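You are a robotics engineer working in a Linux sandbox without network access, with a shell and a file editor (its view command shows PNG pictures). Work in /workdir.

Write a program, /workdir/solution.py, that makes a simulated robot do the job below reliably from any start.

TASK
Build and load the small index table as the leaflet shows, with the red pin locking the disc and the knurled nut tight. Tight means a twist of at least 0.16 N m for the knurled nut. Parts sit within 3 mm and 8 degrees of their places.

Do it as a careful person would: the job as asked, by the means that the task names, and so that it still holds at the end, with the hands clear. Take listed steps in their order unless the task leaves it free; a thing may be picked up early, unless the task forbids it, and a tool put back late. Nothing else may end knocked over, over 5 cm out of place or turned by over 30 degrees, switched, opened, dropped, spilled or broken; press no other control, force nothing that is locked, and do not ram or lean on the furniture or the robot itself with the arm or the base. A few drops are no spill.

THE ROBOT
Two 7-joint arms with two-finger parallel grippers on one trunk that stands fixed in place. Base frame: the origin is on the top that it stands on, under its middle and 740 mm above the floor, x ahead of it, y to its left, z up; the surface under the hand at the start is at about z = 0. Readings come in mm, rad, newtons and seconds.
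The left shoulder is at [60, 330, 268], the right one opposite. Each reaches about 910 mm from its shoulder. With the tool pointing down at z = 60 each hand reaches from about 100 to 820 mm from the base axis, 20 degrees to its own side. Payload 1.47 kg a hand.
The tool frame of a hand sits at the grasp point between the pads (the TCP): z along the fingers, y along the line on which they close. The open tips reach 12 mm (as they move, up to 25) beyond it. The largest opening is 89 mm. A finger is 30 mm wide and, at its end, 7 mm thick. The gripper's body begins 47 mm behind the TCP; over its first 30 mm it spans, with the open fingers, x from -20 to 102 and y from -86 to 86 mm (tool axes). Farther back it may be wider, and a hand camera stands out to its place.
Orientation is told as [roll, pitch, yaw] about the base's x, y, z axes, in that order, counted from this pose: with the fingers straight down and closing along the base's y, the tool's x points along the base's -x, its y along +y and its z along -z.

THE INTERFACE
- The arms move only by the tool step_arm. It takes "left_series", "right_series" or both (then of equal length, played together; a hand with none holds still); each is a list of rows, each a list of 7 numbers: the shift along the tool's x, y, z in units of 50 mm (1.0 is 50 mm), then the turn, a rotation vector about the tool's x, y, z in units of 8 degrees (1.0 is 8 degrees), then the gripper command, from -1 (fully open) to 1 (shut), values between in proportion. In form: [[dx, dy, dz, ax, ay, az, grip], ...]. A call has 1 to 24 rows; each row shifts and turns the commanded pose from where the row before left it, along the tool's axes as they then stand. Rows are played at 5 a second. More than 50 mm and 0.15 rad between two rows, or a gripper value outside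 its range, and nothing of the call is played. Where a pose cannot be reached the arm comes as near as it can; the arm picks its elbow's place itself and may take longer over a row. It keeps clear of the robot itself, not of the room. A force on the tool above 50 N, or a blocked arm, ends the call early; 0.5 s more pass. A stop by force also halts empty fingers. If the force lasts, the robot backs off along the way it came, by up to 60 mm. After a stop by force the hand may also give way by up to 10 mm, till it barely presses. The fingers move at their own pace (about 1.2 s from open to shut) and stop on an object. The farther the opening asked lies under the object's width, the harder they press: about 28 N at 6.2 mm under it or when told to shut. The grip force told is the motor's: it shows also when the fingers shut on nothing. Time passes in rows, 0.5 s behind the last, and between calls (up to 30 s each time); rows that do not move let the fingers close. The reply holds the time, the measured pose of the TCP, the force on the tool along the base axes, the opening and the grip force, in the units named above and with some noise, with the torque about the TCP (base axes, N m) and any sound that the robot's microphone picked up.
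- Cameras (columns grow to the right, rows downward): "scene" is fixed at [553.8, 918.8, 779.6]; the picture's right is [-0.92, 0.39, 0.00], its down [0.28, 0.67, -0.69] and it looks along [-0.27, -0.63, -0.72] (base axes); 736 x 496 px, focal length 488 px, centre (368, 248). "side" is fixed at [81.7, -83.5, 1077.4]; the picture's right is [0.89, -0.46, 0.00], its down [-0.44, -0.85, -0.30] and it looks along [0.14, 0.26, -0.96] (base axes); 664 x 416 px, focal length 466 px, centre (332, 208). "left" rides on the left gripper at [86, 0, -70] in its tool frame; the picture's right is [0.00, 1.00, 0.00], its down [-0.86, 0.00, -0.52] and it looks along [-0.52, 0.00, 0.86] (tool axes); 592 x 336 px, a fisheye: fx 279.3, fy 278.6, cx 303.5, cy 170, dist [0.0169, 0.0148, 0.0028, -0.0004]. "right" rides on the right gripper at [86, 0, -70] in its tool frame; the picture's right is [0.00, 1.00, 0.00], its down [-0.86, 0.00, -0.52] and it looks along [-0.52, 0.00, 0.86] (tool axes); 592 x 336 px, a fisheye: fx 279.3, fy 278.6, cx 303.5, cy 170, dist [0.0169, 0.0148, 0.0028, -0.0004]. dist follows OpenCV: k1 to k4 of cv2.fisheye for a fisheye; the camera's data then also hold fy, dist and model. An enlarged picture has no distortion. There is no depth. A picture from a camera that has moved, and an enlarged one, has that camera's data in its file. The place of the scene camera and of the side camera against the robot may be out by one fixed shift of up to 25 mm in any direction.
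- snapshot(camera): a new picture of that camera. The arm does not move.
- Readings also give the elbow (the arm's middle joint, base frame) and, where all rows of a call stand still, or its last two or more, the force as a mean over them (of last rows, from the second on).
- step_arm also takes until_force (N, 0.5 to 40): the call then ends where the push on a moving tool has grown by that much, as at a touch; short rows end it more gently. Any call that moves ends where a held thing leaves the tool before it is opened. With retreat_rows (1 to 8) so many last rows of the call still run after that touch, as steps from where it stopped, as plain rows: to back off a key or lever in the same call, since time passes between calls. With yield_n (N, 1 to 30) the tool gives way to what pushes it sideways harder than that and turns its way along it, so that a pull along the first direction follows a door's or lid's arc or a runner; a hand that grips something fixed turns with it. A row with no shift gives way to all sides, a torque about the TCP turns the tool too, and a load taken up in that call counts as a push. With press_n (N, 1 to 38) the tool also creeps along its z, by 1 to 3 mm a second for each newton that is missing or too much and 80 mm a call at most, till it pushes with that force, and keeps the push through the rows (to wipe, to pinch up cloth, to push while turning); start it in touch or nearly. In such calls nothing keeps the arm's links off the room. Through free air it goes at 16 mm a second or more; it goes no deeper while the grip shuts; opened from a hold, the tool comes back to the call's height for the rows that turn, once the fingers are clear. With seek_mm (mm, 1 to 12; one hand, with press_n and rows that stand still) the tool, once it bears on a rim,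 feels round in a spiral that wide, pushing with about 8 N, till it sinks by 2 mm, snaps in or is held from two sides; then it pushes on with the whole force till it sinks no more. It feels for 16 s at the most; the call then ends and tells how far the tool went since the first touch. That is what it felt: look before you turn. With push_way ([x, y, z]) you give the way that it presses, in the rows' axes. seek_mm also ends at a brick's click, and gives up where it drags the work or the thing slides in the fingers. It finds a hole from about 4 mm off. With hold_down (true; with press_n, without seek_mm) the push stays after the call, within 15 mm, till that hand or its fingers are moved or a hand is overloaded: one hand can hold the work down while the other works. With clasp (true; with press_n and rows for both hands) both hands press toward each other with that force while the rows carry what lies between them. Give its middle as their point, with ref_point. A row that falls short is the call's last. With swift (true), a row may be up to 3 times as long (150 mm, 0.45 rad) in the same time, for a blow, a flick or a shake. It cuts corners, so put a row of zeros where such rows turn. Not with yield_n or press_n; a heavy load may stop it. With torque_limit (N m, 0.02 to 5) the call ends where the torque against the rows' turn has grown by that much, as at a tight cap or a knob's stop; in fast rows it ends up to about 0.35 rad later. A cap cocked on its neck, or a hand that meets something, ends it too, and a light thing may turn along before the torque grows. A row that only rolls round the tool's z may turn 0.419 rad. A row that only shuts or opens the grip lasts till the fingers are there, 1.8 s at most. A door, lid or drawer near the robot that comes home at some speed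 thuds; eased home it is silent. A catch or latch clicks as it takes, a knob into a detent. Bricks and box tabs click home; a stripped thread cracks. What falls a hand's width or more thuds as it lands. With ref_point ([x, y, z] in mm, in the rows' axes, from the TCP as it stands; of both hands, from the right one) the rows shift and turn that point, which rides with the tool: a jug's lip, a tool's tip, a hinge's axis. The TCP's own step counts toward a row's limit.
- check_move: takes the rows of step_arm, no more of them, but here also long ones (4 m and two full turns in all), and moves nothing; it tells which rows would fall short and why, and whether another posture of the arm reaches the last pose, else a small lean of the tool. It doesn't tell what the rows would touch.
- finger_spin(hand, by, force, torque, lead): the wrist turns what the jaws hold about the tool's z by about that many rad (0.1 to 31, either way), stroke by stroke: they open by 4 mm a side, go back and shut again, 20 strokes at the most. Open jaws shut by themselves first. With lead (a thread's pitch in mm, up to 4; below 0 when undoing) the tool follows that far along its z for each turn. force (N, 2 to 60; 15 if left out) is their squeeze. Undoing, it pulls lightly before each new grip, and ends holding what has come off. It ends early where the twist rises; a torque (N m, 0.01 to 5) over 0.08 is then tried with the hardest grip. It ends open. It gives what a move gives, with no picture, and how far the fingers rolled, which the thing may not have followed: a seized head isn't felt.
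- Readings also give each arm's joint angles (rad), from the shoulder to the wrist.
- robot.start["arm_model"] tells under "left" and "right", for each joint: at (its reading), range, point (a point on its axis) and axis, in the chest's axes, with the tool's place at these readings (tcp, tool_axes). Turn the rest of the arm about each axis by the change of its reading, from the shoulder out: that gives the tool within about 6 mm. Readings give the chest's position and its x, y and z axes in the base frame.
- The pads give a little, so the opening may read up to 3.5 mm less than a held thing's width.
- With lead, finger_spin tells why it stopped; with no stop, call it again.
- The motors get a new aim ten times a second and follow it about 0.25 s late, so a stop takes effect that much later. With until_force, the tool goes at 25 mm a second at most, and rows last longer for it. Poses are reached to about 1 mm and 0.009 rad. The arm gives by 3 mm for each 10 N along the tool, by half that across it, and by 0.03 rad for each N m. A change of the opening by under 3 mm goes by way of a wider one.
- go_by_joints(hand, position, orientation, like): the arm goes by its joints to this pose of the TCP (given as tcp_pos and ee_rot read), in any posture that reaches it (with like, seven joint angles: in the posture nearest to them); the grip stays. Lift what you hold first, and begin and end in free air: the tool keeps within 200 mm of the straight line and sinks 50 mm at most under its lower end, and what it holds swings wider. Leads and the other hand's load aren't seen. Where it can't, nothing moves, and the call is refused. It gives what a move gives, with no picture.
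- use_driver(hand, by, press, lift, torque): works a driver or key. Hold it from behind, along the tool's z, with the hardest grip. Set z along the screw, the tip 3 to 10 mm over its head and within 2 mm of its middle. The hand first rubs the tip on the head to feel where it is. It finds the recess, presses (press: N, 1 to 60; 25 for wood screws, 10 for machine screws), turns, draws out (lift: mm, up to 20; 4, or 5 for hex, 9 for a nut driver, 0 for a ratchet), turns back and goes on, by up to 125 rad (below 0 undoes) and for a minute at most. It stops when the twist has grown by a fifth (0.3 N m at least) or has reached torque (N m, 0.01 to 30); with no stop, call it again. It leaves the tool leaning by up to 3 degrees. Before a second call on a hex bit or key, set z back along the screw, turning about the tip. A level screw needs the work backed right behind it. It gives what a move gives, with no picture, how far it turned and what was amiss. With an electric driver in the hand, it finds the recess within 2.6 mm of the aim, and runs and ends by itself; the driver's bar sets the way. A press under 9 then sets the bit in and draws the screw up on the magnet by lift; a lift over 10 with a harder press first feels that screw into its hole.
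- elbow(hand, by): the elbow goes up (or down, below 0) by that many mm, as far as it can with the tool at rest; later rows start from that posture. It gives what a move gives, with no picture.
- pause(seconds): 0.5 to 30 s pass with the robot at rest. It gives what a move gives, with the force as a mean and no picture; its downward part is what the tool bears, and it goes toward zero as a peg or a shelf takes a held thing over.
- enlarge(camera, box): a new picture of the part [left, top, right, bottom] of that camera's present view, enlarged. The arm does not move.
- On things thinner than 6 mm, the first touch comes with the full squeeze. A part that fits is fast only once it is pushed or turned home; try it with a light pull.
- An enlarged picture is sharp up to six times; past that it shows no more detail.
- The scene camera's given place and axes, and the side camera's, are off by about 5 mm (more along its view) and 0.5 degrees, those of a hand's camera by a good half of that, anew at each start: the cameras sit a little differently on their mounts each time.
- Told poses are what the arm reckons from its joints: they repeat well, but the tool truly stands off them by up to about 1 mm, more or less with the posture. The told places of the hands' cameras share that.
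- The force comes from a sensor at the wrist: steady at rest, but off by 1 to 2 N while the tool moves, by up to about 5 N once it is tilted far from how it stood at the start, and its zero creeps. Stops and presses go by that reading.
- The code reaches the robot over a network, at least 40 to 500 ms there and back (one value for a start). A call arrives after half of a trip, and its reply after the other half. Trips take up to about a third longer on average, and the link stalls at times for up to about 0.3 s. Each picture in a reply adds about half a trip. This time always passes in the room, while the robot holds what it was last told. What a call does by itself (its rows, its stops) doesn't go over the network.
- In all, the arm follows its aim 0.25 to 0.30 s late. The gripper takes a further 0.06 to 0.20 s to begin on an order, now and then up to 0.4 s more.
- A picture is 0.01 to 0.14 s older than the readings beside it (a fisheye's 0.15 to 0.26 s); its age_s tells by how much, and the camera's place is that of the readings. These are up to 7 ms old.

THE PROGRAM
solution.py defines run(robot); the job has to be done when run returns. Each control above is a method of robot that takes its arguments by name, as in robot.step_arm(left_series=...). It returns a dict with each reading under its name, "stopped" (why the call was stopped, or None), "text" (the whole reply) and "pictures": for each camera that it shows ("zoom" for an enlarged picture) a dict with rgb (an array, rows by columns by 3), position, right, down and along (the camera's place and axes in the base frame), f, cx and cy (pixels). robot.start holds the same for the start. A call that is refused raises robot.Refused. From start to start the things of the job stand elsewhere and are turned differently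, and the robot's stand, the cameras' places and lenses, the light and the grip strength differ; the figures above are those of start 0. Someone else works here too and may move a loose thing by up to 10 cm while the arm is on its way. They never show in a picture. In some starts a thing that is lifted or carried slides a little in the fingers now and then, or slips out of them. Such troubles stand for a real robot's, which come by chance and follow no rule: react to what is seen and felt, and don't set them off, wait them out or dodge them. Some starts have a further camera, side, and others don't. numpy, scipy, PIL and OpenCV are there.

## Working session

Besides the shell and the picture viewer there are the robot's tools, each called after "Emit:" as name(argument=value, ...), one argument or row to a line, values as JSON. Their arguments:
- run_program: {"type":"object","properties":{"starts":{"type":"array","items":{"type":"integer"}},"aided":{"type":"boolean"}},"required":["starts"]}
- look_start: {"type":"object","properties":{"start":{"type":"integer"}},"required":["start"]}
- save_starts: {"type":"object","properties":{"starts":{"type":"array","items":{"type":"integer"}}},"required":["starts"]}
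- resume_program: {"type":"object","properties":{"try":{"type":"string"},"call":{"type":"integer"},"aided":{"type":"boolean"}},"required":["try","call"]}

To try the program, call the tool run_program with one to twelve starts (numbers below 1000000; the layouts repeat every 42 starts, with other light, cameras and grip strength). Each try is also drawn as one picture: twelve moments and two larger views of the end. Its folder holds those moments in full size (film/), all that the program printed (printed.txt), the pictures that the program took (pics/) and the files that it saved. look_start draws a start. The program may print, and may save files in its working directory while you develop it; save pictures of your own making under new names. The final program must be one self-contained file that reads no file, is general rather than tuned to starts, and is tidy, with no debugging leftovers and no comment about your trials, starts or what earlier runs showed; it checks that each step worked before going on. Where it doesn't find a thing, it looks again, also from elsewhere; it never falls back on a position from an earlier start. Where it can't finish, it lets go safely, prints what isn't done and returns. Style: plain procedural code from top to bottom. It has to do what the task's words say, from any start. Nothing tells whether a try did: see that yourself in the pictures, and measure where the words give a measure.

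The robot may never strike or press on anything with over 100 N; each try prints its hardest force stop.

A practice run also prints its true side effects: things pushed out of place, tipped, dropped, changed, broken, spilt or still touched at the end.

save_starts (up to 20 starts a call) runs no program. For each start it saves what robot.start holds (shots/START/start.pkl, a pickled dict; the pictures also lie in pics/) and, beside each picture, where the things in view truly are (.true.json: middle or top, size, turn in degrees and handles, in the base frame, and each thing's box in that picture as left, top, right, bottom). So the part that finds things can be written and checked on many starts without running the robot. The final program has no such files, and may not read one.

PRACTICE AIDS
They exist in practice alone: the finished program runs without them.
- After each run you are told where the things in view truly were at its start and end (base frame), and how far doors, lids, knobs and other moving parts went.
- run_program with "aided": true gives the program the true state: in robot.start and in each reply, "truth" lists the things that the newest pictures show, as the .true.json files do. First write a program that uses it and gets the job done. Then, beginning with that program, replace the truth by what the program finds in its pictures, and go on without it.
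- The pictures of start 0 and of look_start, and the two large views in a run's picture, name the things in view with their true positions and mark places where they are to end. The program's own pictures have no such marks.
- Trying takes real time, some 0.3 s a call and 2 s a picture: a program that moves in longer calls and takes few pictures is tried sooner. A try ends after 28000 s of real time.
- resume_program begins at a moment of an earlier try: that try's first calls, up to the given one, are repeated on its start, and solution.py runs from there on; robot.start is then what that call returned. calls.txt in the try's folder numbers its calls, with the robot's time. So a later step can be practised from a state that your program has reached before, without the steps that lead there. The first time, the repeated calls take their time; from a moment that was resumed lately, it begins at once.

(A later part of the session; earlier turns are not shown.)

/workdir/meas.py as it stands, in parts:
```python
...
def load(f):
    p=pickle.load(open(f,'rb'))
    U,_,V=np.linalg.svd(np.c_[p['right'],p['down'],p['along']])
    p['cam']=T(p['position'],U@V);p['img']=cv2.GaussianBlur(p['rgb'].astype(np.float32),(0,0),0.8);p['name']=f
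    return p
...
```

Emit:
run_program(
  starts=[0,2,4,5,6,7,9,10],
)

```text
start 0: the program ran to its end; ended at 36 s after 30 calls; force stops 0; side effects: none; picture: runs/010_start0/film.png
truly, at the start (base frame, mm): index table base middle [305.0, 205.0, 66.0], turned -90.0 degrees; thrust bearing middle [182.0, 396.0, 7.0], turned -13.0 degrees; spindle spacer middle [193.0, 538.0, 8.0], turned 15.0 degrees; lock block middle [432.0, 362.0, 10.0], turned 153.0 degrees; lock bush middle [170.0, 251.0, 11.0], turned -140.0 degrees; index disc middle [402.0, 498.0, 11.0], turned 99.0 degrees; hub cover middle [356.0, 669.0, 5.0], turned -11.0 degrees; nest block middle [85.0, 99.0, 7.0], turned 67.0 degrees; test piece middle [122.0, -22.0, 11.0], turned 121.0 degrees; nest block middle [313.0, -6.0, 7.0], turned 152.0 degrees; test piece middle [395.0, -22.0, 11.0], turned 70.0 degrees; nest block middle [474.0, 203.0, 7.0], turned 131.0 degrees; test piece middle [394.0, -150.0, 11.0], turned -62.0 degrees; nest block middle [117.0, 179.0, 7.0], turned 9.0 degrees; test piece middle [230.0, -55.0, 11.0], turned 59.0 degrees; sensor arm middle [479.0, 105.0, 13.0], turned 116.0 degrees
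truly, at the end (base frame, mm): index table base middle [305.0, 205.0, 66.0], turned -90.0 degrees; thrust bearing middle [182.0, 396.0, 7.0], turned -13.0 degrees; spindle spacer middle [193.0, 538.0, 8.0], turned 15.0 degrees; lock block middle [432.0, 362.0, 10.0], turned 153.0 degrees; lock bush middle [170.0, 251.0, 11.0], turned -140.0 degrees; index disc middle [402.0, 498.0, 11.0], turned 99.0 degrees; hub cover middle [356.0, 669.0, 5.0], turned -11.0 degrees; nest block middle [85.0, 99.0, 7.0], turned 67.0 degrees; test piece middle [122.0, -22.0, 11.0], turned 121.0 degrees; nest block middle [313.0, -6.0, 7.0], turned 152.0 degrees; test piece middle [395.0, -22.0, 11.0], turned 70.0 degrees; nest block middle [474.0, 203.0, 7.0], turned 131.0 degrees; test piece middle [394.0, -150.0, 11.0], turned -62.0 degrees; nest block middle [117.0, 179.0, 7.0], turned 9.0 degrees; test piece middle [230.0, -55.0, 11.0], turned 59.0 degrees; sensor arm middle [479.0, 105.0, 13.0], turned 116.0 degrees
left 290 [0.557, -0.744, -0.545, 2.086, -0.014, 1.674, -1.442] [-65.9, 441.0, 514.2] 20
left 540 [0.806, -0.557, -1.248, 1.576, -0.209, 1.885, -1.979] [-0.7, 466.0, 526.0] 20
go [340.         847.52164852 405.42273026] 90 20 err [  0.1 -83.2  -0.5] None
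go [340.         847.52164852 405.42273026] 90 20 err [  0.  -83.4  -0.5] None
left 790 [1.81, -0.859, -1.951, 0.394, -0.642, 2.346, -2.295] [162.8, 545.9, 445.1] 20
go [200. 650. 420.] 150 0 err [ -0.2 -83.4   0.4] None
right -480 [0.117, -0.318, -0.749, 1.752, 0.072, 1.815, -2.15] [10.1, -371.9, 558.2] 20
right -220 [0.175, -0.646, -0.183, 2.131, 0.239, 1.641, -1.527] [-72.2, -362.8, 532.9] 20
right 40 [0.3, -0.398, 0.305, 1.983, 0.415, 1.354, -1.03] [-9.1, -335.1, 557.9] 20

start 2: the program ran to its end; ended at 45 s after 30 calls; force stops 0; side effects: none; picture: runs/010_start2/film.png
truly, at the start (base frame, mm): index table base middle [305.0, -45.0, 66.0], turned -90.0 degrees; thrust bearing middle [469.0, -4.0, 7.0], turned -85.0 degrees; spindle spacer middle [43.0, 120.0, 8.0], turned -128.0 degrees; lock block middle [199.0, 306.0, 10.0], turned -175.0 degrees; lock bush middle [364.0, 398.0, 11.0], turned -39.0 degrees; index disc middle [368.0, 238.0, 11.0], turned -2.0 degrees; hub cover middle [145.0, 418.0, 5.0], turned 135.0 degrees; nest block middle [460.0, -239.0, 7.0], turned 2.0 degrees; test piece middle [148.0, -75.0, 11.0], turned 170.0 degrees; nest block middle [159.0, 14.0, 7.0], turned -102.0 degrees; test piece middle [477.0, -439.0, 11.0], turned -144.0 degrees; nest block middle [219.0, -312.0, 7.0], turned 100.0 degrees; test piece middle [299.0, -341.0, 11.0], turned -15.0 degrees; nest block middle [554.0, -399.0, 7.0], turned -85.0 degrees; test piece middle [338.0, -419.0, 11.0], turned -149.0 degrees; sensor arm middle [369.0, -289.0, 13.0], turned 91.0 degrees
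truly, at the end (base frame, mm): index table base middle [305.0, -45.0, 66.0], turned -90.0 degrees; thrust bearing middle [469.0, -4.0, 7.0], turned -85.0 degrees; spindle spacer middle [43.0, 120.0, 8.0], turned -128.0 degrees; lock block middle [199.0, 306.0, 10.0], turned -175.0 degrees; lock bush middle [364.0, 398.0, 11.0], turned -39.0 degrees; index disc middle [368.0, 238.0, 11.0], turned -2.0 degrees; hub cover middle [145.0, 418.0, 5.0], turned 135.0 degrees; nest block middle [460.0, -239.0, 7.0], turned 2.0 degrees; test piece middle [148.0, -75.0, 11.0], turned 170.0 degrees; nest block middle [159.0, 14.0, 7.0], turned -102.0 degrees; test piece middle [477.0, -439.0, 11.0], turned -144.0 degrees; nest block middle [219.0, -312.0, 7.0], turned 100.0 degrees; test piece middle [299.0, -341.0, 11.0], turned -15.0 degrees; nest block middle [554.0, -399.0, 7.0], turned -85.0 degrees; test piece middle [338.0, -419.0, 11.0], turned -149.0 degrees; sensor arm middle [369.0, -289.0, 13.0], turned 91.0 degrees
left 290 [0.248, -0.644, -0.382, 2.084, 0.122, 1.684, -1.618] [-67.9, 383.1, 532.2] 20
left 540 [0.326, -0.143, -1.127, 1.581, 0.12, 1.866, -2.332] [57.2, 381.1, 561.1] 20
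go [340.         847.52164852 405.42273026] 90 20 err [ -1.2 -82.9  -0.1] None
go [340.         847.52164852 405.42273026] 90 20 err [ -0.9 -82.8  -0.4] None
left 790 [-0.932, 0.813, -0.838, 0.356, 0.833, 2.388, -2.695] [170.0, 544.0, 444.0] 20
go [200. 650. 420.] 150 0 err [ -0.8 -83.3  -1. ] None
right -480 [0.25, -0.356, -0.841, 1.749, 0.035, 1.819, -2.101] [2.1, -385.0, 555.0] 20
right -220 [0.264, -0.66, -0.236, 2.133, 0.202, 1.628, -1.485] [-71.0, -377.9, 530.8] 20
right 40 [0.412, -0.387, 0.22, 1.984, 0.372, 1.34, -0.998] [-2.0, -345.0, 559.0] 20

start 4: the program ran to its end; ended at 42 s after 38 calls; force stops 0; side effects: none; picture: runs/010_start4/film.png
truly, at the start (base frame, mm): index table base middle [234.0, 103.0, 66.0], turned 23.0 degrees; thrust bearing middle [65.0, 449.0, 7.0], turned -36.0 degrees; spindle spacer middle [488.0, 499.0, 8.0], turned 11.0 degrees; lock block middle [154.0, 395.0, 10.0], turned 3.0 degrees; lock bush middle [276.0, 405.0, 11.0], turned -104.0 degrees; index disc middle [390.0, 351.0, 11.0], turned 179.0 degrees; hub cover middle [253.0, 291.0, 5.0], turned -120.0 degrees; nest block middle [60.0, -120.0, 7.0], turned 107.0 degrees; test piece middle [381.0, -56.0, 11.0], turned -112.0 degrees; nest block middle [286.0, -83.0, 7.0], turned -8.0 degrees; test piece middle [554.0, -129.0, 11.0], turned 125.0 degrees; nest block middle [436.0, -15.0, 7.0], turned -2.0 degrees; test piece middle [428.0, 227.0, 11.0], turned -15.0 degrees; nest block middle [358.0, -128.0, 7.0], turned -17.0 degrees; test piece middle [451.0, -105.0, 11.0], turned -136.0 degrees; sensor arm middle [428.0, 55.0, 13.0], turned -26.0 degrees
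truly, at the end (base frame, mm): index table base middle [234.0, 103.0, 66.0], turned 23.0 degrees; thrust bearing middle [65.0, 449.0, 7.0], turned -36.0 degrees; spindle spacer middle [488.0, 499.0, 8.0], turned 11.0 degrees; lock block middle [154.0, 395.0, 10.0], turned 3.0 degrees; lock bush middle [276.0, 405.0, 11.0], turned -104.0 degrees; index disc middle [390.0, 351.0, 11.0], turned 179.0 degrees; hub cover middle [253.0, 291.0, 5.0], turned -120.0 degrees; nest block middle [60.0, -120.0, 7.0], turned 107.0 degrees; test piece middle [381.0, -56.0, 11.0], turned -112.0 degrees; nest block middle [286.0, -83.0, 7.0], turned -8.0 degrees; test piece middle [554.0, -129.0, 11.0], turned 125.0 degrees; nest block middle [436.0, -15.0, 7.0], turned -2.0 degrees; test piece middle [428.0, 227.0, 11.0], turned -15.0 degrees; nest block middle [358.0, -128.0, 7.0], turned -17.0 degrees; test piece middle [451.0, -105.0, 11.0], turned -136.0 degrees; sensor arm middle [428.0, 55.0, 13.0], turned -26.0 degrees
go [340.         347.52164852 405.42273026] 90 20 err [37.5 89.6  8.3] None
go [340.         347.52164852 405.42273026] 90 20 err [37.5 89.6  8.3] None
left 290 [-2.71, -1.401, 0.513, 1.688, 1.04, 2.7, 3.058] [326.1, 235.9, 362.9] 20
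go [340.         597.52164852 405.42273026] 90 20 err [ 35.  -20.7  37.4] None
go [340.         597.52164852 405.42273026] 90 20 err [ 35.2 -21.1  37.4] None
left 540 [-3.058, -1.203, 0.67, 1.372, 1.21, 2.616, 3.061] [319.9, 341.0, 412.2] 20
go [340.         847.52164852 405.42273026] 90 20 err [  34.4 -266.9   37.3] None
go [340.         847.52164852 405.42273026] 90 20 err [  34.3 -267.    37.2] None
left 790 [-3.065, -1.197, 0.679, 1.365, 1.211, 2.611, 3.06] [320.0, 342.9, 413.0] 20
go [200. 650. 420.] 150 0 err [ 135.9 -122.7   15.4] None
right -480 [-0.091, -0.262, -0.599, 1.745, 0.126, 1.826, -2.213] [23.1, -356.1, 561.9] 20
right -220 [-0.005, -0.63, -0.073, 2.122, 0.302, 1.667, -1.609] [-70.0, -332.9, 536.0] 20
right 40 [0.117, -0.421, 0.436, 1.972, 0.478, 1.389, -1.087] [-18.0, -317.1, 555.0] 20
go [330. 480. 220.] 316.16991767274334 0 err [  5.9  47.7 215.4] None
go [330. 480. 220.] 316.16991767274334 0 err [  5.9  47.7 215.4] None
go [330. 480. 220.] 316.16991767274334 0 err [  5.9  47.7 215.3] None
go [330. 480. 220.] 226.16991767274334 0 err [  5.9  47.4 215.6] None

start 5: the program ran to its end; ended at 40 s after 30 calls; force stops 0; side effects: none; picture: runs/010_start5/film.png
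truly, at the start (base frame, mm): index table base middle [263.0, 457.0, 66.0], turned -95.0 degrees; thrust bearing middle [393.0, 559.0, 7.0], turned 65.0 degrees; spindle spacer middle [494.0, 870.0, 8.0], turned -36.0 degrees; lock block middle [385.0, 853.0, 10.0], turned -133.0 degrees; lock bush middle [126.0, 891.0, 11.0], turned 163.0 degrees; index disc middle [342.0, 700.0, 11.0], turned -80.0 degrees; hub cover middle [178.0, 826.0, 5.0], turned 163.0 degrees; nest block middle [84.0, 130.0, 7.0], turned 101.0 degrees; test piece middle [202.0, 106.0, 11.0], turned -32.0 degrees; nest block middle [346.0, 299.0, 7.0], turned 179.0 degrees; test piece middle [115.0, 527.0, 11.0], turned 162.0 degrees; nest block middle [194.0, 242.0, 7.0], turned 20.0 degrees; test piece middle [115.0, 205.0, 11.0], turned -44.0 degrees; nest block middle [29.0, 437.0, 7.0], turned -179.0 degrees; test piece middle [328.0, 120.0, 11.0], turned 179.0 degrees; sensor arm middle [423.0, 415.0, 13.0], turned -85.0 degrees
truly, at the end (base frame, mm): index table base middle [263.0, 457.0, 66.0], turned -95.0 degrees; thrust bearing middle [393.0, 559.0, 7.0], turned 65.0 degrees; spindle spacer middle [494.0, 870.0, 8.0], turned -36.0 degrees; lock block middle [385.0, 853.0, 10.0], turned -133.0 degrees; lock bush middle [126.0, 891.0, 11.0], turned 163.0 degrees; index disc middle [342.0, 700.0, 11.0], turned -80.0 degrees; hub cover middle [178.0, 826.0, 5.0], turned 163.0 degrees; nest block middle [84.0, 130.0, 7.0], turned 101.0 degrees; test piece middle [202.0, 106.0, 11.0], turned -32.0 degrees; nest block middle [346.0, 299.0, 7.0], turned 179.0 degrees; test piece middle [115.0, 527.0, 11.0], turned 162.0 degrees; nest block middle [194.0, 242.0, 7.0], turned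 20.0 degrees; test piece middle [115.0, 205.0, 11.0], turned -44.0 degrees; nest block middle [29.0, 437.0, 7.0], turned -179.0 degrees; test piece middle [328.0, 120.0, 11.0], turned 179.0 degrees; sensor arm middle [423.0, 415.0, 13.0], turned -85.0 degrees
go [340.         347.52164852 405.42273026] 90 20 err [-7.3 29.5  0.2] None
go [340.         347.52164852 405.42273026] 90 20 err [-7.3 29.5  0.3] None
left 290 [-2.461, -1.328, 0.565, 1.85, 0.817, 2.695, 3.06] [291.0, 180.0, 381.1] 20
go [340.         597.52164852 405.42273026] 90 20 err [-8.4 28.3  6.3] None
go [340.         597.52164852 405.42273026] 90 20 err [-8.4 28.4  6.2] None
left 540 [-3.061, -0.967, 1.044, 1.375, 0.953, 2.431, 3.063] [289.1, 357.0, 456.1] 20
go [340.         847.52164852 405.42273026] 90 20 err [  -8.4 -221.6    6.2] None
go [340.         847.52164852 405.42273026] 90 20 err [  -8.4 -221.6    6.2] None
left 790 [-3.061, -0.967, 1.044, 1.375, 0.953, 2.431, 3.063] [289.1, 357.0, 456.1] 20
go [200. 650. 420.] 150 0 err [ -10.  -223.9   -0.4] None
right -480 [0.19, -0.342, -0.801, 1.754, 0.051, 1.815, -2.117] [3.9, -378.9, 555.8] 20
right -220 [0.223, -0.656, -0.213, 2.135, 0.218, 1.628, -1.501] [-72.0, -370.9, 531.1] 20
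right 40 [0.374, -0.394, 0.25, 1.99, 0.387, 1.34, -1.007] [-6.1, -342.0, 557.8] 20

start 6: the program ran to its end; ended at 33 s after 30 calls; force stops 0; side effects: none; picture: runs/010_start6/film.png
truly, at the start (base frame, mm): index table base middle [305.0, 105.0, 66.0], turned -90.0 degrees; thrust bearing middle [186.0, 310.0, 7.0], turned -13.0 degrees; spindle spacer middle [421.0, 106.0, 8.0], turned -69.0 degrees; lock block middle [471.0, 198.0, 10.0], turned 20.0 degrees; lock bush middle [304.0, 460.0, 11.0], turned -94.0 degrees; index disc middle [379.0, 334.0, 11.0], turned -83.0 degrees; hub cover middle [317.0, 548.0, 5.0], turned 7.0 degrees; nest block middle [128.0, 79.0, 7.0], turned -84.0 degrees; test piece middle [357.0, -217.0, 11.0], turned 161.0 degrees; nest block middle [359.0, -285.0, 7.0], turned 120.0 degrees; test piece middle [300.0, -221.0, 11.0], turned 35.0 degrees; nest block middle [170.0, -176.0, 7.0], turned 110.0 degrees; test piece middle [254.0, -78.0, 11.0], turned 123.0 degrees; nest block middle [136.0, 3.0, 7.0], turned -151.0 degrees; test piece middle [346.0, -55.0, 11.0], turned 19.0 degrees; sensor arm middle [640.0, -207.0, 13.0], turned -170.0 degrees
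truly, at the end (base frame, mm): index table base middle [305.0, 105.0, 66.0], turned -90.0 degrees; thrust bearing middle [186.0, 310.0, 7.0], turned -13.0 degrees; spindle spacer middle [421.0, 106.0, 8.0], turned -69.0 degrees; lock block middle [471.0, 198.0, 10.0], turned 20.0 degrees; lock bush middle [304.0, 460.0, 11.0], turned -94.0 degrees; index disc middle [379.0, 334.0, 11.0], turned -83.0 degrees; hub cover middle [317.0, 548.0, 5.0], turned 7.0 degrees; nest block middle [128.0, 79.0, 7.0], turned -84.0 degrees; test piece middle [357.0, -217.0, 11.0], turned 161.0 degrees; nest block middle [359.0, -285.0, 7.0], turned 120.0 degrees; test piece middle [300.0, -221.0, 11.0], turned 35.0 degrees; nest block middle [170.0, -176.0, 7.0], turned 110.0 degrees; test piece middle [254.0, -78.0, 11.0], turned 123.0 degrees; nest block middle [136.0, 3.0, 7.0], turned -151.0 degrees; test piece middle [346.0, -55.0, 11.0], turned 19.0 degrees; sensor arm middle [640.0, -207.0, 13.0], turned -170.0 degrees
left 290 [0.578, -0.752, -0.553, 2.087, -0.026, 1.674, -1.428] [-65.0, 445.0, 512.0] 20
left 540 [0.813, -0.562, -1.25, 1.573, -0.213, 1.887, -1.974] [-1.0, 466.8, 525.1] 20
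go [340.         847.52164852 405.42273026] 90 20 err [  0.7 -83.3  -0.5] None
go [340.         847.52164852 405.42273026] 90 20 err [  0.6 -83.3  -0.6] None
left 790 [1.805, -0.855, -1.953, 0.403, -0.635, 2.34, -2.293] [161.9, 546.1, 445.1] 20
go [200. 650. 420.] 150 0 err [ -0.3 -83.2  -0.3] None
right -480 [-0.106, -0.262, -0.59, 1.752, 0.131, 1.824, -2.215] [22.8, -355.1, 561.9] 20
right -220 [-0.019, -0.632, -0.065, 2.126, 0.309, 1.665, -1.614] [-70.9, -330.9, 534.9] 20
right 40 [0.099, -0.429, 0.449, 1.976, 0.487, 1.391, -1.089] [-21.0, -315.0, 554.0] 20

start 7: the program ran to its end; ended at 37 s after 30 calls; force stops 0; side effects: none; picture: runs/010_start7/film.png
truly, at the start (base frame, mm): index table base middle [221.0, -19.0, 66.0], turned 127.0 degrees; thrust bearing middle [29.0, 91.0, 7.0], turned 151.0 degrees; spindle spacer middle [231.0, 384.0, 8.0], turned 8.0 degrees; lock block middle [211.0, 219.0, 10.0], turned -81.0 degrees; lock bush middle [164.0, 284.0, 11.0], turned -141.0 degrees; index disc middle [372.0, 247.0, 11.0], turned -81.0 degrees; hub cover middle [327.0, 446.0, 5.0], turned -29.0 degrees; nest block middle [264.0, -204.0, 7.0], turned 85.0 degrees; test piece middle [159.0, -226.0, 11.0], turned 146.0 degrees; nest block middle [440.0, -13.0, 7.0], turned 171.0 degrees; test piece middle [502.0, -300.0, 11.0], turned 138.0 degrees; nest block middle [224.0, -313.0, 7.0], turned -44.0 degrees; test piece middle [498.0, -119.0, 11.0], turned 110.0 degrees; nest block middle [304.0, -294.0, 7.0], turned -31.0 degrees; test piece middle [384.0, -234.0, 11.0], turned 98.0 degrees; sensor arm middle [431.0, -152.0, 13.0], turned 107.0 degrees
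truly, at the end (base frame, mm): index table base middle [221.0, -19.0, 66.0], turned 127.0 degrees; thrust bearing middle [29.0, 91.0, 7.0], turned 151.0 degrees; spindle spacer middle [231.0, 384.0, 8.0], turned 8.0 degrees; lock block middle [211.0, 219.0, 10.0], turned -81.0 degrees; lock bush middle [164.0, 284.0, 11.0], turned -141.0 degrees; index disc middle [372.0, 247.0, 11.0], turned -81.0 degrees; hub cover middle [327.0, 446.0, 5.0], turned -29.0 degrees; nest block middle [264.0, -204.0, 7.0], turned 85.0 degrees; test piece middle [159.0, -226.0, 11.0], turned 146.0 degrees; nest block middle [440.0, -13.0, 7.0], turned 171.0 degrees; test piece middle [502.0, -300.0, 11.0], turned 138.0 degrees; nest block middle [224.0, -313.0, 7.0], turned -44.0 degrees; test piece middle [498.0, -119.0, 11.0], turned 110.0 degrees; nest block middle [304.0, -294.0, 7.0], turned -31.0 degrees; test piece middle [384.0, -234.0, 11.0], turned 98.0 degrees; sensor arm middle [431.0, -152.0, 13.0], turned 107.0 degrees
left 290 [0.136, -0.62, -0.316, 2.08, 0.168, 1.695, -1.676] [-66.1, 363.9, 535.8] 20
left 540 [0.129, -0.094, -0.974, 1.576, 0.164, 1.874, -2.377] [66.8, 372.9, 563.0] 20
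go [340.         847.52164852 405.42273026] 90 20 err [  0.9 -84.2   0.4] None
go [340.         847.52164852 405.42273026] 90 20 err [  0.6 -83.8  -0.2] None
left 790 [-0.92, 0.796, -0.789, 0.384, 0.771, 2.368, -2.698] [173.1, 539.9, 447.0] 20
go [200. 650. 420.] 150 0 err [  0.6 -83.8  -1.7] None
right -480 [0.086, -0.307, -0.731, 1.751, 0.084, 1.819, -2.154] [11.9, -369.0, 559.0] 20
right -220 [0.154, -0.646, -0.171, 2.133, 0.246, 1.641, -1.538] [-71.9, -358.9, 533.0] 20
right 40 [0.283, -0.398, 0.318, 1.981, 0.419, 1.356, -1.035] [-9.9, -333.0, 557.0] 20

start 9: the program ran to its end; ended at 28 s after 30 calls; force stops 0; side effects: none; picture: runs/010_start9/film.png
truly, at the start (base frame, mm): index table base middle [321.0, -89.0, 66.0], turned -87.0 degrees; thrust bearing middle [244.0, 387.0, 7.0], turned 3.0 degrees; spindle spacer middle [227.0, 209.0, 8.0], turned -10.0 degrees; lock block middle [93.0, 40.0, 10.0], turned 50.0 degrees; lock bush middle [111.0, -12.0, 11.0], turned -38.0 degrees; index disc middle [381.0, 145.0, 11.0], turned -85.0 degrees; hub cover middle [507.0, 303.0, 5.0], turned -36.0 degrees; nest block middle [228.0, -271.0, 7.0], turned 75.0 degrees; test piece middle [180.0, -63.0, 11.0], turned -9.0 degrees; nest block middle [433.0, -256.0, 7.0], turned -123.0 degrees; test piece middle [545.0, -319.0, 11.0], turned -144.0 degrees; nest block middle [469.0, -57.0, 7.0], turned 85.0 degrees; test piece middle [289.0, -377.0, 11.0], turned -114.0 degrees; nest block middle [345.0, -263.0, 7.0], turned 152.0 degrees; test piece middle [53.0, -245.0, 11.0], turned 69.0 degrees; sensor arm middle [380.0, -441.0, 13.0], turned 150.0 degrees
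truly, at the end (base frame, mm): index table base middle [321.0, -89.0, 66.0], turned -87.0 degrees; thrust bearing middle [244.0, 387.0, 7.0], turned 3.0 degrees; spindle spacer middle [227.0, 209.0, 8.0], turned -10.0 degrees; lock block middle [93.0, 40.0, 10.0], turned 50.0 degrees; lock bush middle [111.0, -12.0, 11.0], turned -38.0 degrees; index disc middle [381.0, 145.0, 11.0], turned -85.0 degrees; hub cover middle [507.0, 303.0, 5.0], turned -36.0 degrees; nest block middle [228.0, -271.0, 7.0], turned 75.0 degrees; test piece middle [180.0, -63.0, 11.0], turned -9.0 degrees; nest block middle [433.0, -256.0, 7.0], turned -123.0 degrees; test piece middle [545.0, -319.0, 11.0], turned -144.0 degrees; nest block middle [469.0, -57.0, 7.0], turned 85.0 degrees; test piece middle [289.0, -377.0, 11.0], turned -114.0 degrees; nest block middle [345.0, -263.0, 7.0], turned 152.0 degrees; test piece middle [53.0, -245.0, 11.0], turned 69.0 degrees; sensor arm middle [380.0, -441.0, 13.0], turned 150.0 degrees
left 290 [0.208, -0.635, -0.356, 2.084, 0.14, 1.686, -1.637] [-68.0, 375.9, 533.2] 20
left 540 [0.25, -0.126, -1.07, 1.583, 0.138, 1.868, -2.349] [59.7, 377.1, 562.0] 20
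go [340.         847.52164852 405.42273026] 90 20 err [ -0.8 -83.4  -0.4] None
go [340.         847.52164852 405.42273026] 90 20 err [ -0.6 -83.4  -0.3] None
left 790 [-0.892, 0.794, -0.883, 0.414, 0.831, 2.374, -2.723] [174.8, 535.9, 448.9] 20
go [200. 650. 420.] 150 0 err [ -0.5 -83.7  -0.7] None
right -480 [-2.815, -1.091, 0.862, 1.599, 0.916, 2.519, 3.035] [304.0, -290.1, 434.1] 20
go [ 340.         -277.52164852  405.42273026] -90 20 err [  -0.2 -117.1    0.3] None
go [ 340.         -277.52164852  405.42273026] -90 20 err [   0.  -117.8    0.3] None
right -220 [-2.517, -1.297, 0.613, 1.81, 0.843, 2.698, 3.056] [297.1, -196.1, 388.9] 20
go [340.         -17.52164852 405.42273026] -90 20 err [ 0.000e+00 -3.778e+02  3.000e-01] None
go [340.         -17.52164852 405.42273026] -90 20 err [ 0.000e+00 -3.778e+02  3.000e-01] None
right 40 [-2.517, -1.297, 0.613, 1.81, 0.843, 2.698, 3.056] [297.1, -196.1, 388.9] 20
go [ 200. -600.  420.] -150 0 err [ 95.4  21.1 -10.3] None

start 10: the program ran to its end; ended at 42 s after 38 calls; force stops 0; side effects: none; picture: runs/010_start10/film.png
truly, at the start (base frame, mm): index table base middle [286.0, 231.0, 66.0], turned 179.0 degrees; thrust bearing middle [135.0, 425.0, 7.0], turned -151.0 degrees; spindle spacer middle [111.0, 525.0, 8.0], turned 94.0 degrees; lock block middle [348.0, 632.0, 10.0], turned -75.0 degrees; lock bush middle [458.0, 176.0, 11.0], turned -177.0 degrees; index disc middle [400.0, 449.0, 11.0], turned -77.0 degrees; hub cover middle [308.0, 705.0, 5.0], turned 80.0 degrees; nest block middle [237.0, -7.0, 7.0], turned -12.0 degrees; test piece middle [430.0, 234.0, 11.0], turned 99.0 degrees; nest block middle [148.0, -47.0, 7.0], turned -41.0 degrees; test piece middle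 [427.0, 106.0, 11.0], turned 53.0 degrees; nest block middle [282.0, -87.0, 7.0], turned -155.0 degrees; test piece middle [362.0, -150.0, 11.0], turned -168.0 degrees; nest block middle [620.0, -117.0, 7.0], turned -125.0 degrees; test piece middle [538.0, -44.0, 11.0], turned -140.0 degrees; sensor arm middle [380.0, 23.0, 13.0], turned 16.0 degrees
truly, at the end (base frame, mm): index table base middle [286.0, 231.0, 66.0], turned 179.0 degrees; thrust bearing middle [135.0, 425.0, 7.0], turned -151.0 degrees; spindle spacer middle [111.0, 525.0, 8.0], turned 94.0 degrees; lock block middle [348.0, 632.0, 10.0], turned -75.0 degrees; lock bush middle [458.0, 176.0, 11.0], turned -177.0 degrees; index disc middle [400.0, 449.0, 11.0], turned -77.0 degrees; hub cover middle [308.0, 705.0, 5.0], turned 80.0 degrees; nest block middle [237.0, -7.0, 7.0], turned -12.0 degrees; test piece middle [430.0, 234.0, 11.0], turned 99.0 degrees; nest block middle [148.0, -47.0, 7.0], turned -41.0 degrees; test piece middle [427.0, 106.0, 11.0], turned 53.0 degrees; nest block middle [282.0, -87.0, 7.0], turned -155.0 degrees; test piece middle [362.0, -150.0, 11.0], turned -168.0 degrees; nest block middle [620.0, -117.0, 7.0], turned -125.0 degrees; test piece middle [538.0, -44.0, 11.0], turned -140.0 degrees; sensor arm middle [380.0, 23.0, 13.0], turned 16.0 degrees
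go [432.9 506.7 420. ] 90 0 err [ 0.1  0.4 -8.2] None
go [340.         347.52164852 405.42273026] 90 20 err [-20.4  13.3  -7.7] None
go [340.         347.52164852 405.42273026] 90 20 err [-20.3  13.9  -8. ] None
left 290 [-2.431, -1.358, 0.572, 1.878, 0.73, 2.716, 2.875] [289.1, 171.0, 373.0] 20
go [340.         597.52164852 405.42273026] 90 20 err [13.  12.2 -7.6] None
go [340.         597.52164852 405.42273026] 90 20 err [12.9 11.7 -8. ] None
left 540 [-3.047, -1.04, 1.03, 1.368, 0.99, 2.482, 2.957] [301.9, 352.0, 440.0] 20
go [340.         847.52164852 405.42273026] 90 20 err [  15.3 -213.6   -9. ] None
go [340.         847.52164852 405.42273026] 90 20 err [  15.2 -213.7   -8.7] None
left 790 [-3.065, -0.897, 1.21, 1.3, 0.911, 2.367, 3.065] [280.0, 362.0, 465.9] 20
go [200. 650. 420.] 150 0 err [  -9.3 -193.9   -8.9] None
right -480 [0.15, -0.33, -0.773, 1.756, 0.065, 1.815, -2.131] [6.9, -374.9, 557.1] 20
right -220 [0.197, -0.649, -0.199, 2.131, 0.232, 1.635, -1.513] [-71.0, -366.9, 533.0] 20
right 40 [0.347, -0.393, 0.267, 1.983, 0.4, 1.347, -1.014] [-6.1, -339.0, 558.0] 20
go [330. 480. 220.] 300.67136262571387 0 err [-137.3  -29.7  185.9] None
go [330. 480. 220.] 300.67136262571387 0 err [-137.1  -29.5  185.2] None
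go [330. 480. 220.] 300.67136262571387 0 err [-137.1  -29.4  185.1] None
go [330. 480. 220.] 210.67136262571387 0 err [-137.4  -29.4  185.4] None
```

```bash
cd /workdir
python3 - <<'E'
import pickle
for s in range(20):
    r=pickle.load(open(f'shots/{s}/start.pkl','rb'))
    print(s,[round(v,1) for v in r['left_joint angles']],[round(v,1) for v in r['right_joint angles']],r['left_ee_rot'][2],r['right_ee_rot'][2])
E
python3 - <<'E'
import pickle,cv2,numpy as np
ims=[pickle.load(open(f'/workdir/runs/010_start7/sv_{k}_{j}.pkl','rb')) for j in (0,1) for k in (1,0,5,4,3)]
print([i['f'] for i in ims])
ims=[cv2.resize(i['rgb'],None,fx=.6,fy=.6,interpolation=cv2.INTER_AREA) for i in ims]
cv2.imwrite('/workdir/pics/a.png',np.vstack([np.hstack(ims[:5]),np.hstack(ims[5:])])[...,::-1])
E
```

```text
0 [1.5, -0.7, -0.8, 2.0, -0.5, 1.7, -2.4] [0.8, -0.3, -0.2, 2.0, -0.1, 1.5, -2.5] 0.0 0.0
1 [-1.5, -0.3, 0.3, 1.9, 0.1, 1.5, 1.9] [0.7, 0.0, 0.1, 1.5, -0.0, 1.6, -2.3] 0.002 0.002
2 [0.7, -0.3, -0.1, 1.9, -0.0, 1.6, -2.5] [1.4, -0.6, -0.8, 2.1, -0.4, 1.5, -2.4] 0.0 0.0
3 [0.9, -0.3, -0.3, 2.0, -0.1, 1.4, -2.5] [1.3, -0.8, -0.7, 2.2, -0.5, 1.6, -2.4] 0.004 0.0
4 [-1.2, -0.4, 0.6, 2.1, 0.2, 1.4, 2.5] [0.4, 0.2, 0.3, 1.4, -0.1, 1.5, -2.5] 0.0 -0.002
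5 [-1.5, -0.2, -0.1, 1.7, -0.0, 1.6, 1.6] [0.9, -0.1, 0.1, 1.6, 0.0, 1.6, -2.2] 0.002 0.002
6 [1.5, -0.7, -0.8, 1.9, -0.5, 1.8, -2.4] [1.0, -0.4, -0.3, 2.0, -0.1, 1.5, -2.4] 0.002 0.0
7 [0.6, -0.2, 0.1, 2.0, 0.0, 1.3, -2.5] [1.2, -1.0, -0.7, 2.3, -0.5, 1.7, -2.4] 0.002 0.002
8 [0.8, -0.3, -0.2, 2.0, -0.1, 1.5, -2.5] [1.0, -0.5, -0.4, 2.1, -0.2, 1.4, -2.4] 0.0 0.0
9 [0.7, 0.1, 0.1, 1.5, -0.0, 1.6, -2.3] [-0.9, -0.6, 0.4, 2.3, 0.2, 1.4, 2.6] 0.0 0.0
10 [-0.6, -0.2, 0.1, 2.0, 0.0, 1.4, 2.7] [1.6, -0.3, -0.6, 1.8, -0.2, 1.6, -2.1] 0.0 0.0
11 [0.5, 0.1, 0.1, 1.7, -0.0, 1.4, -2.5] [-1.1, -0.5, 0.5, 2.1, 0.3, 1.5, 2.5] 0.002 0.0
12 [-0.6, -0.5, 0.3, 2.2, 0.2, 1.4, 2.8] [0.7, -0.1, 0.1, 1.6, 0.0, 1.6, -2.4] 0.0 0.0
13 [0.8, -0.3, -0.2, 1.8, -0.0, 1.6, -2.5] [1.1, -0.7, -0.4, 2.2, -0.3, 1.6, -2.4] 0.0 0.002
14 [0.8, -0.2, -0.1, 1.8, -0.0, 1.5, -2.5] [1.2, -0.9, -0.7, 2.2, -0.5, 1.7, -2.4] 0.0 0.0
15 [0.4, 0.1, 0.3, 1.6, -0.0, 1.4, -2.4] [1.1, -0.8, -0.4, 2.1, -0.3, 1.8, -2.4] 0.0 0.002
16 [0.7, -0.3, -0.1, 2.0, -0.0, 1.5, -2.5] [1.2, -0.6, -0.4, 2.0, -0.2, 1.7, -2.4] 0.0 0.0
17 [0.6, 0.2, 0.1, 1.5, -0.0, 1.4, -2.4] [-0.9, -0.4, 0.3, 2.1, 0.1, 1.4, 2.4] 0.0 0.0
18 [-1.5, -0.2, -0.0, 1.8, -0.0, 1.6, 1.6] [0.6, 0.2, 0.1, 1.4, -0.0, 1.5, -2.4] 0.0 0.0
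19 [1.1, -0.8, -0.4, 2.1, -0.3, 1.8, -2.4] [0.7, -0.3, 0.1, 1.9, 0.0, 1.6, -2.3] 0.001 0.002
[563.7, 563.7, 563.7, 563.7, 563.7, 563.7, 563.7, 563.7, 563.7, 563.7]
```

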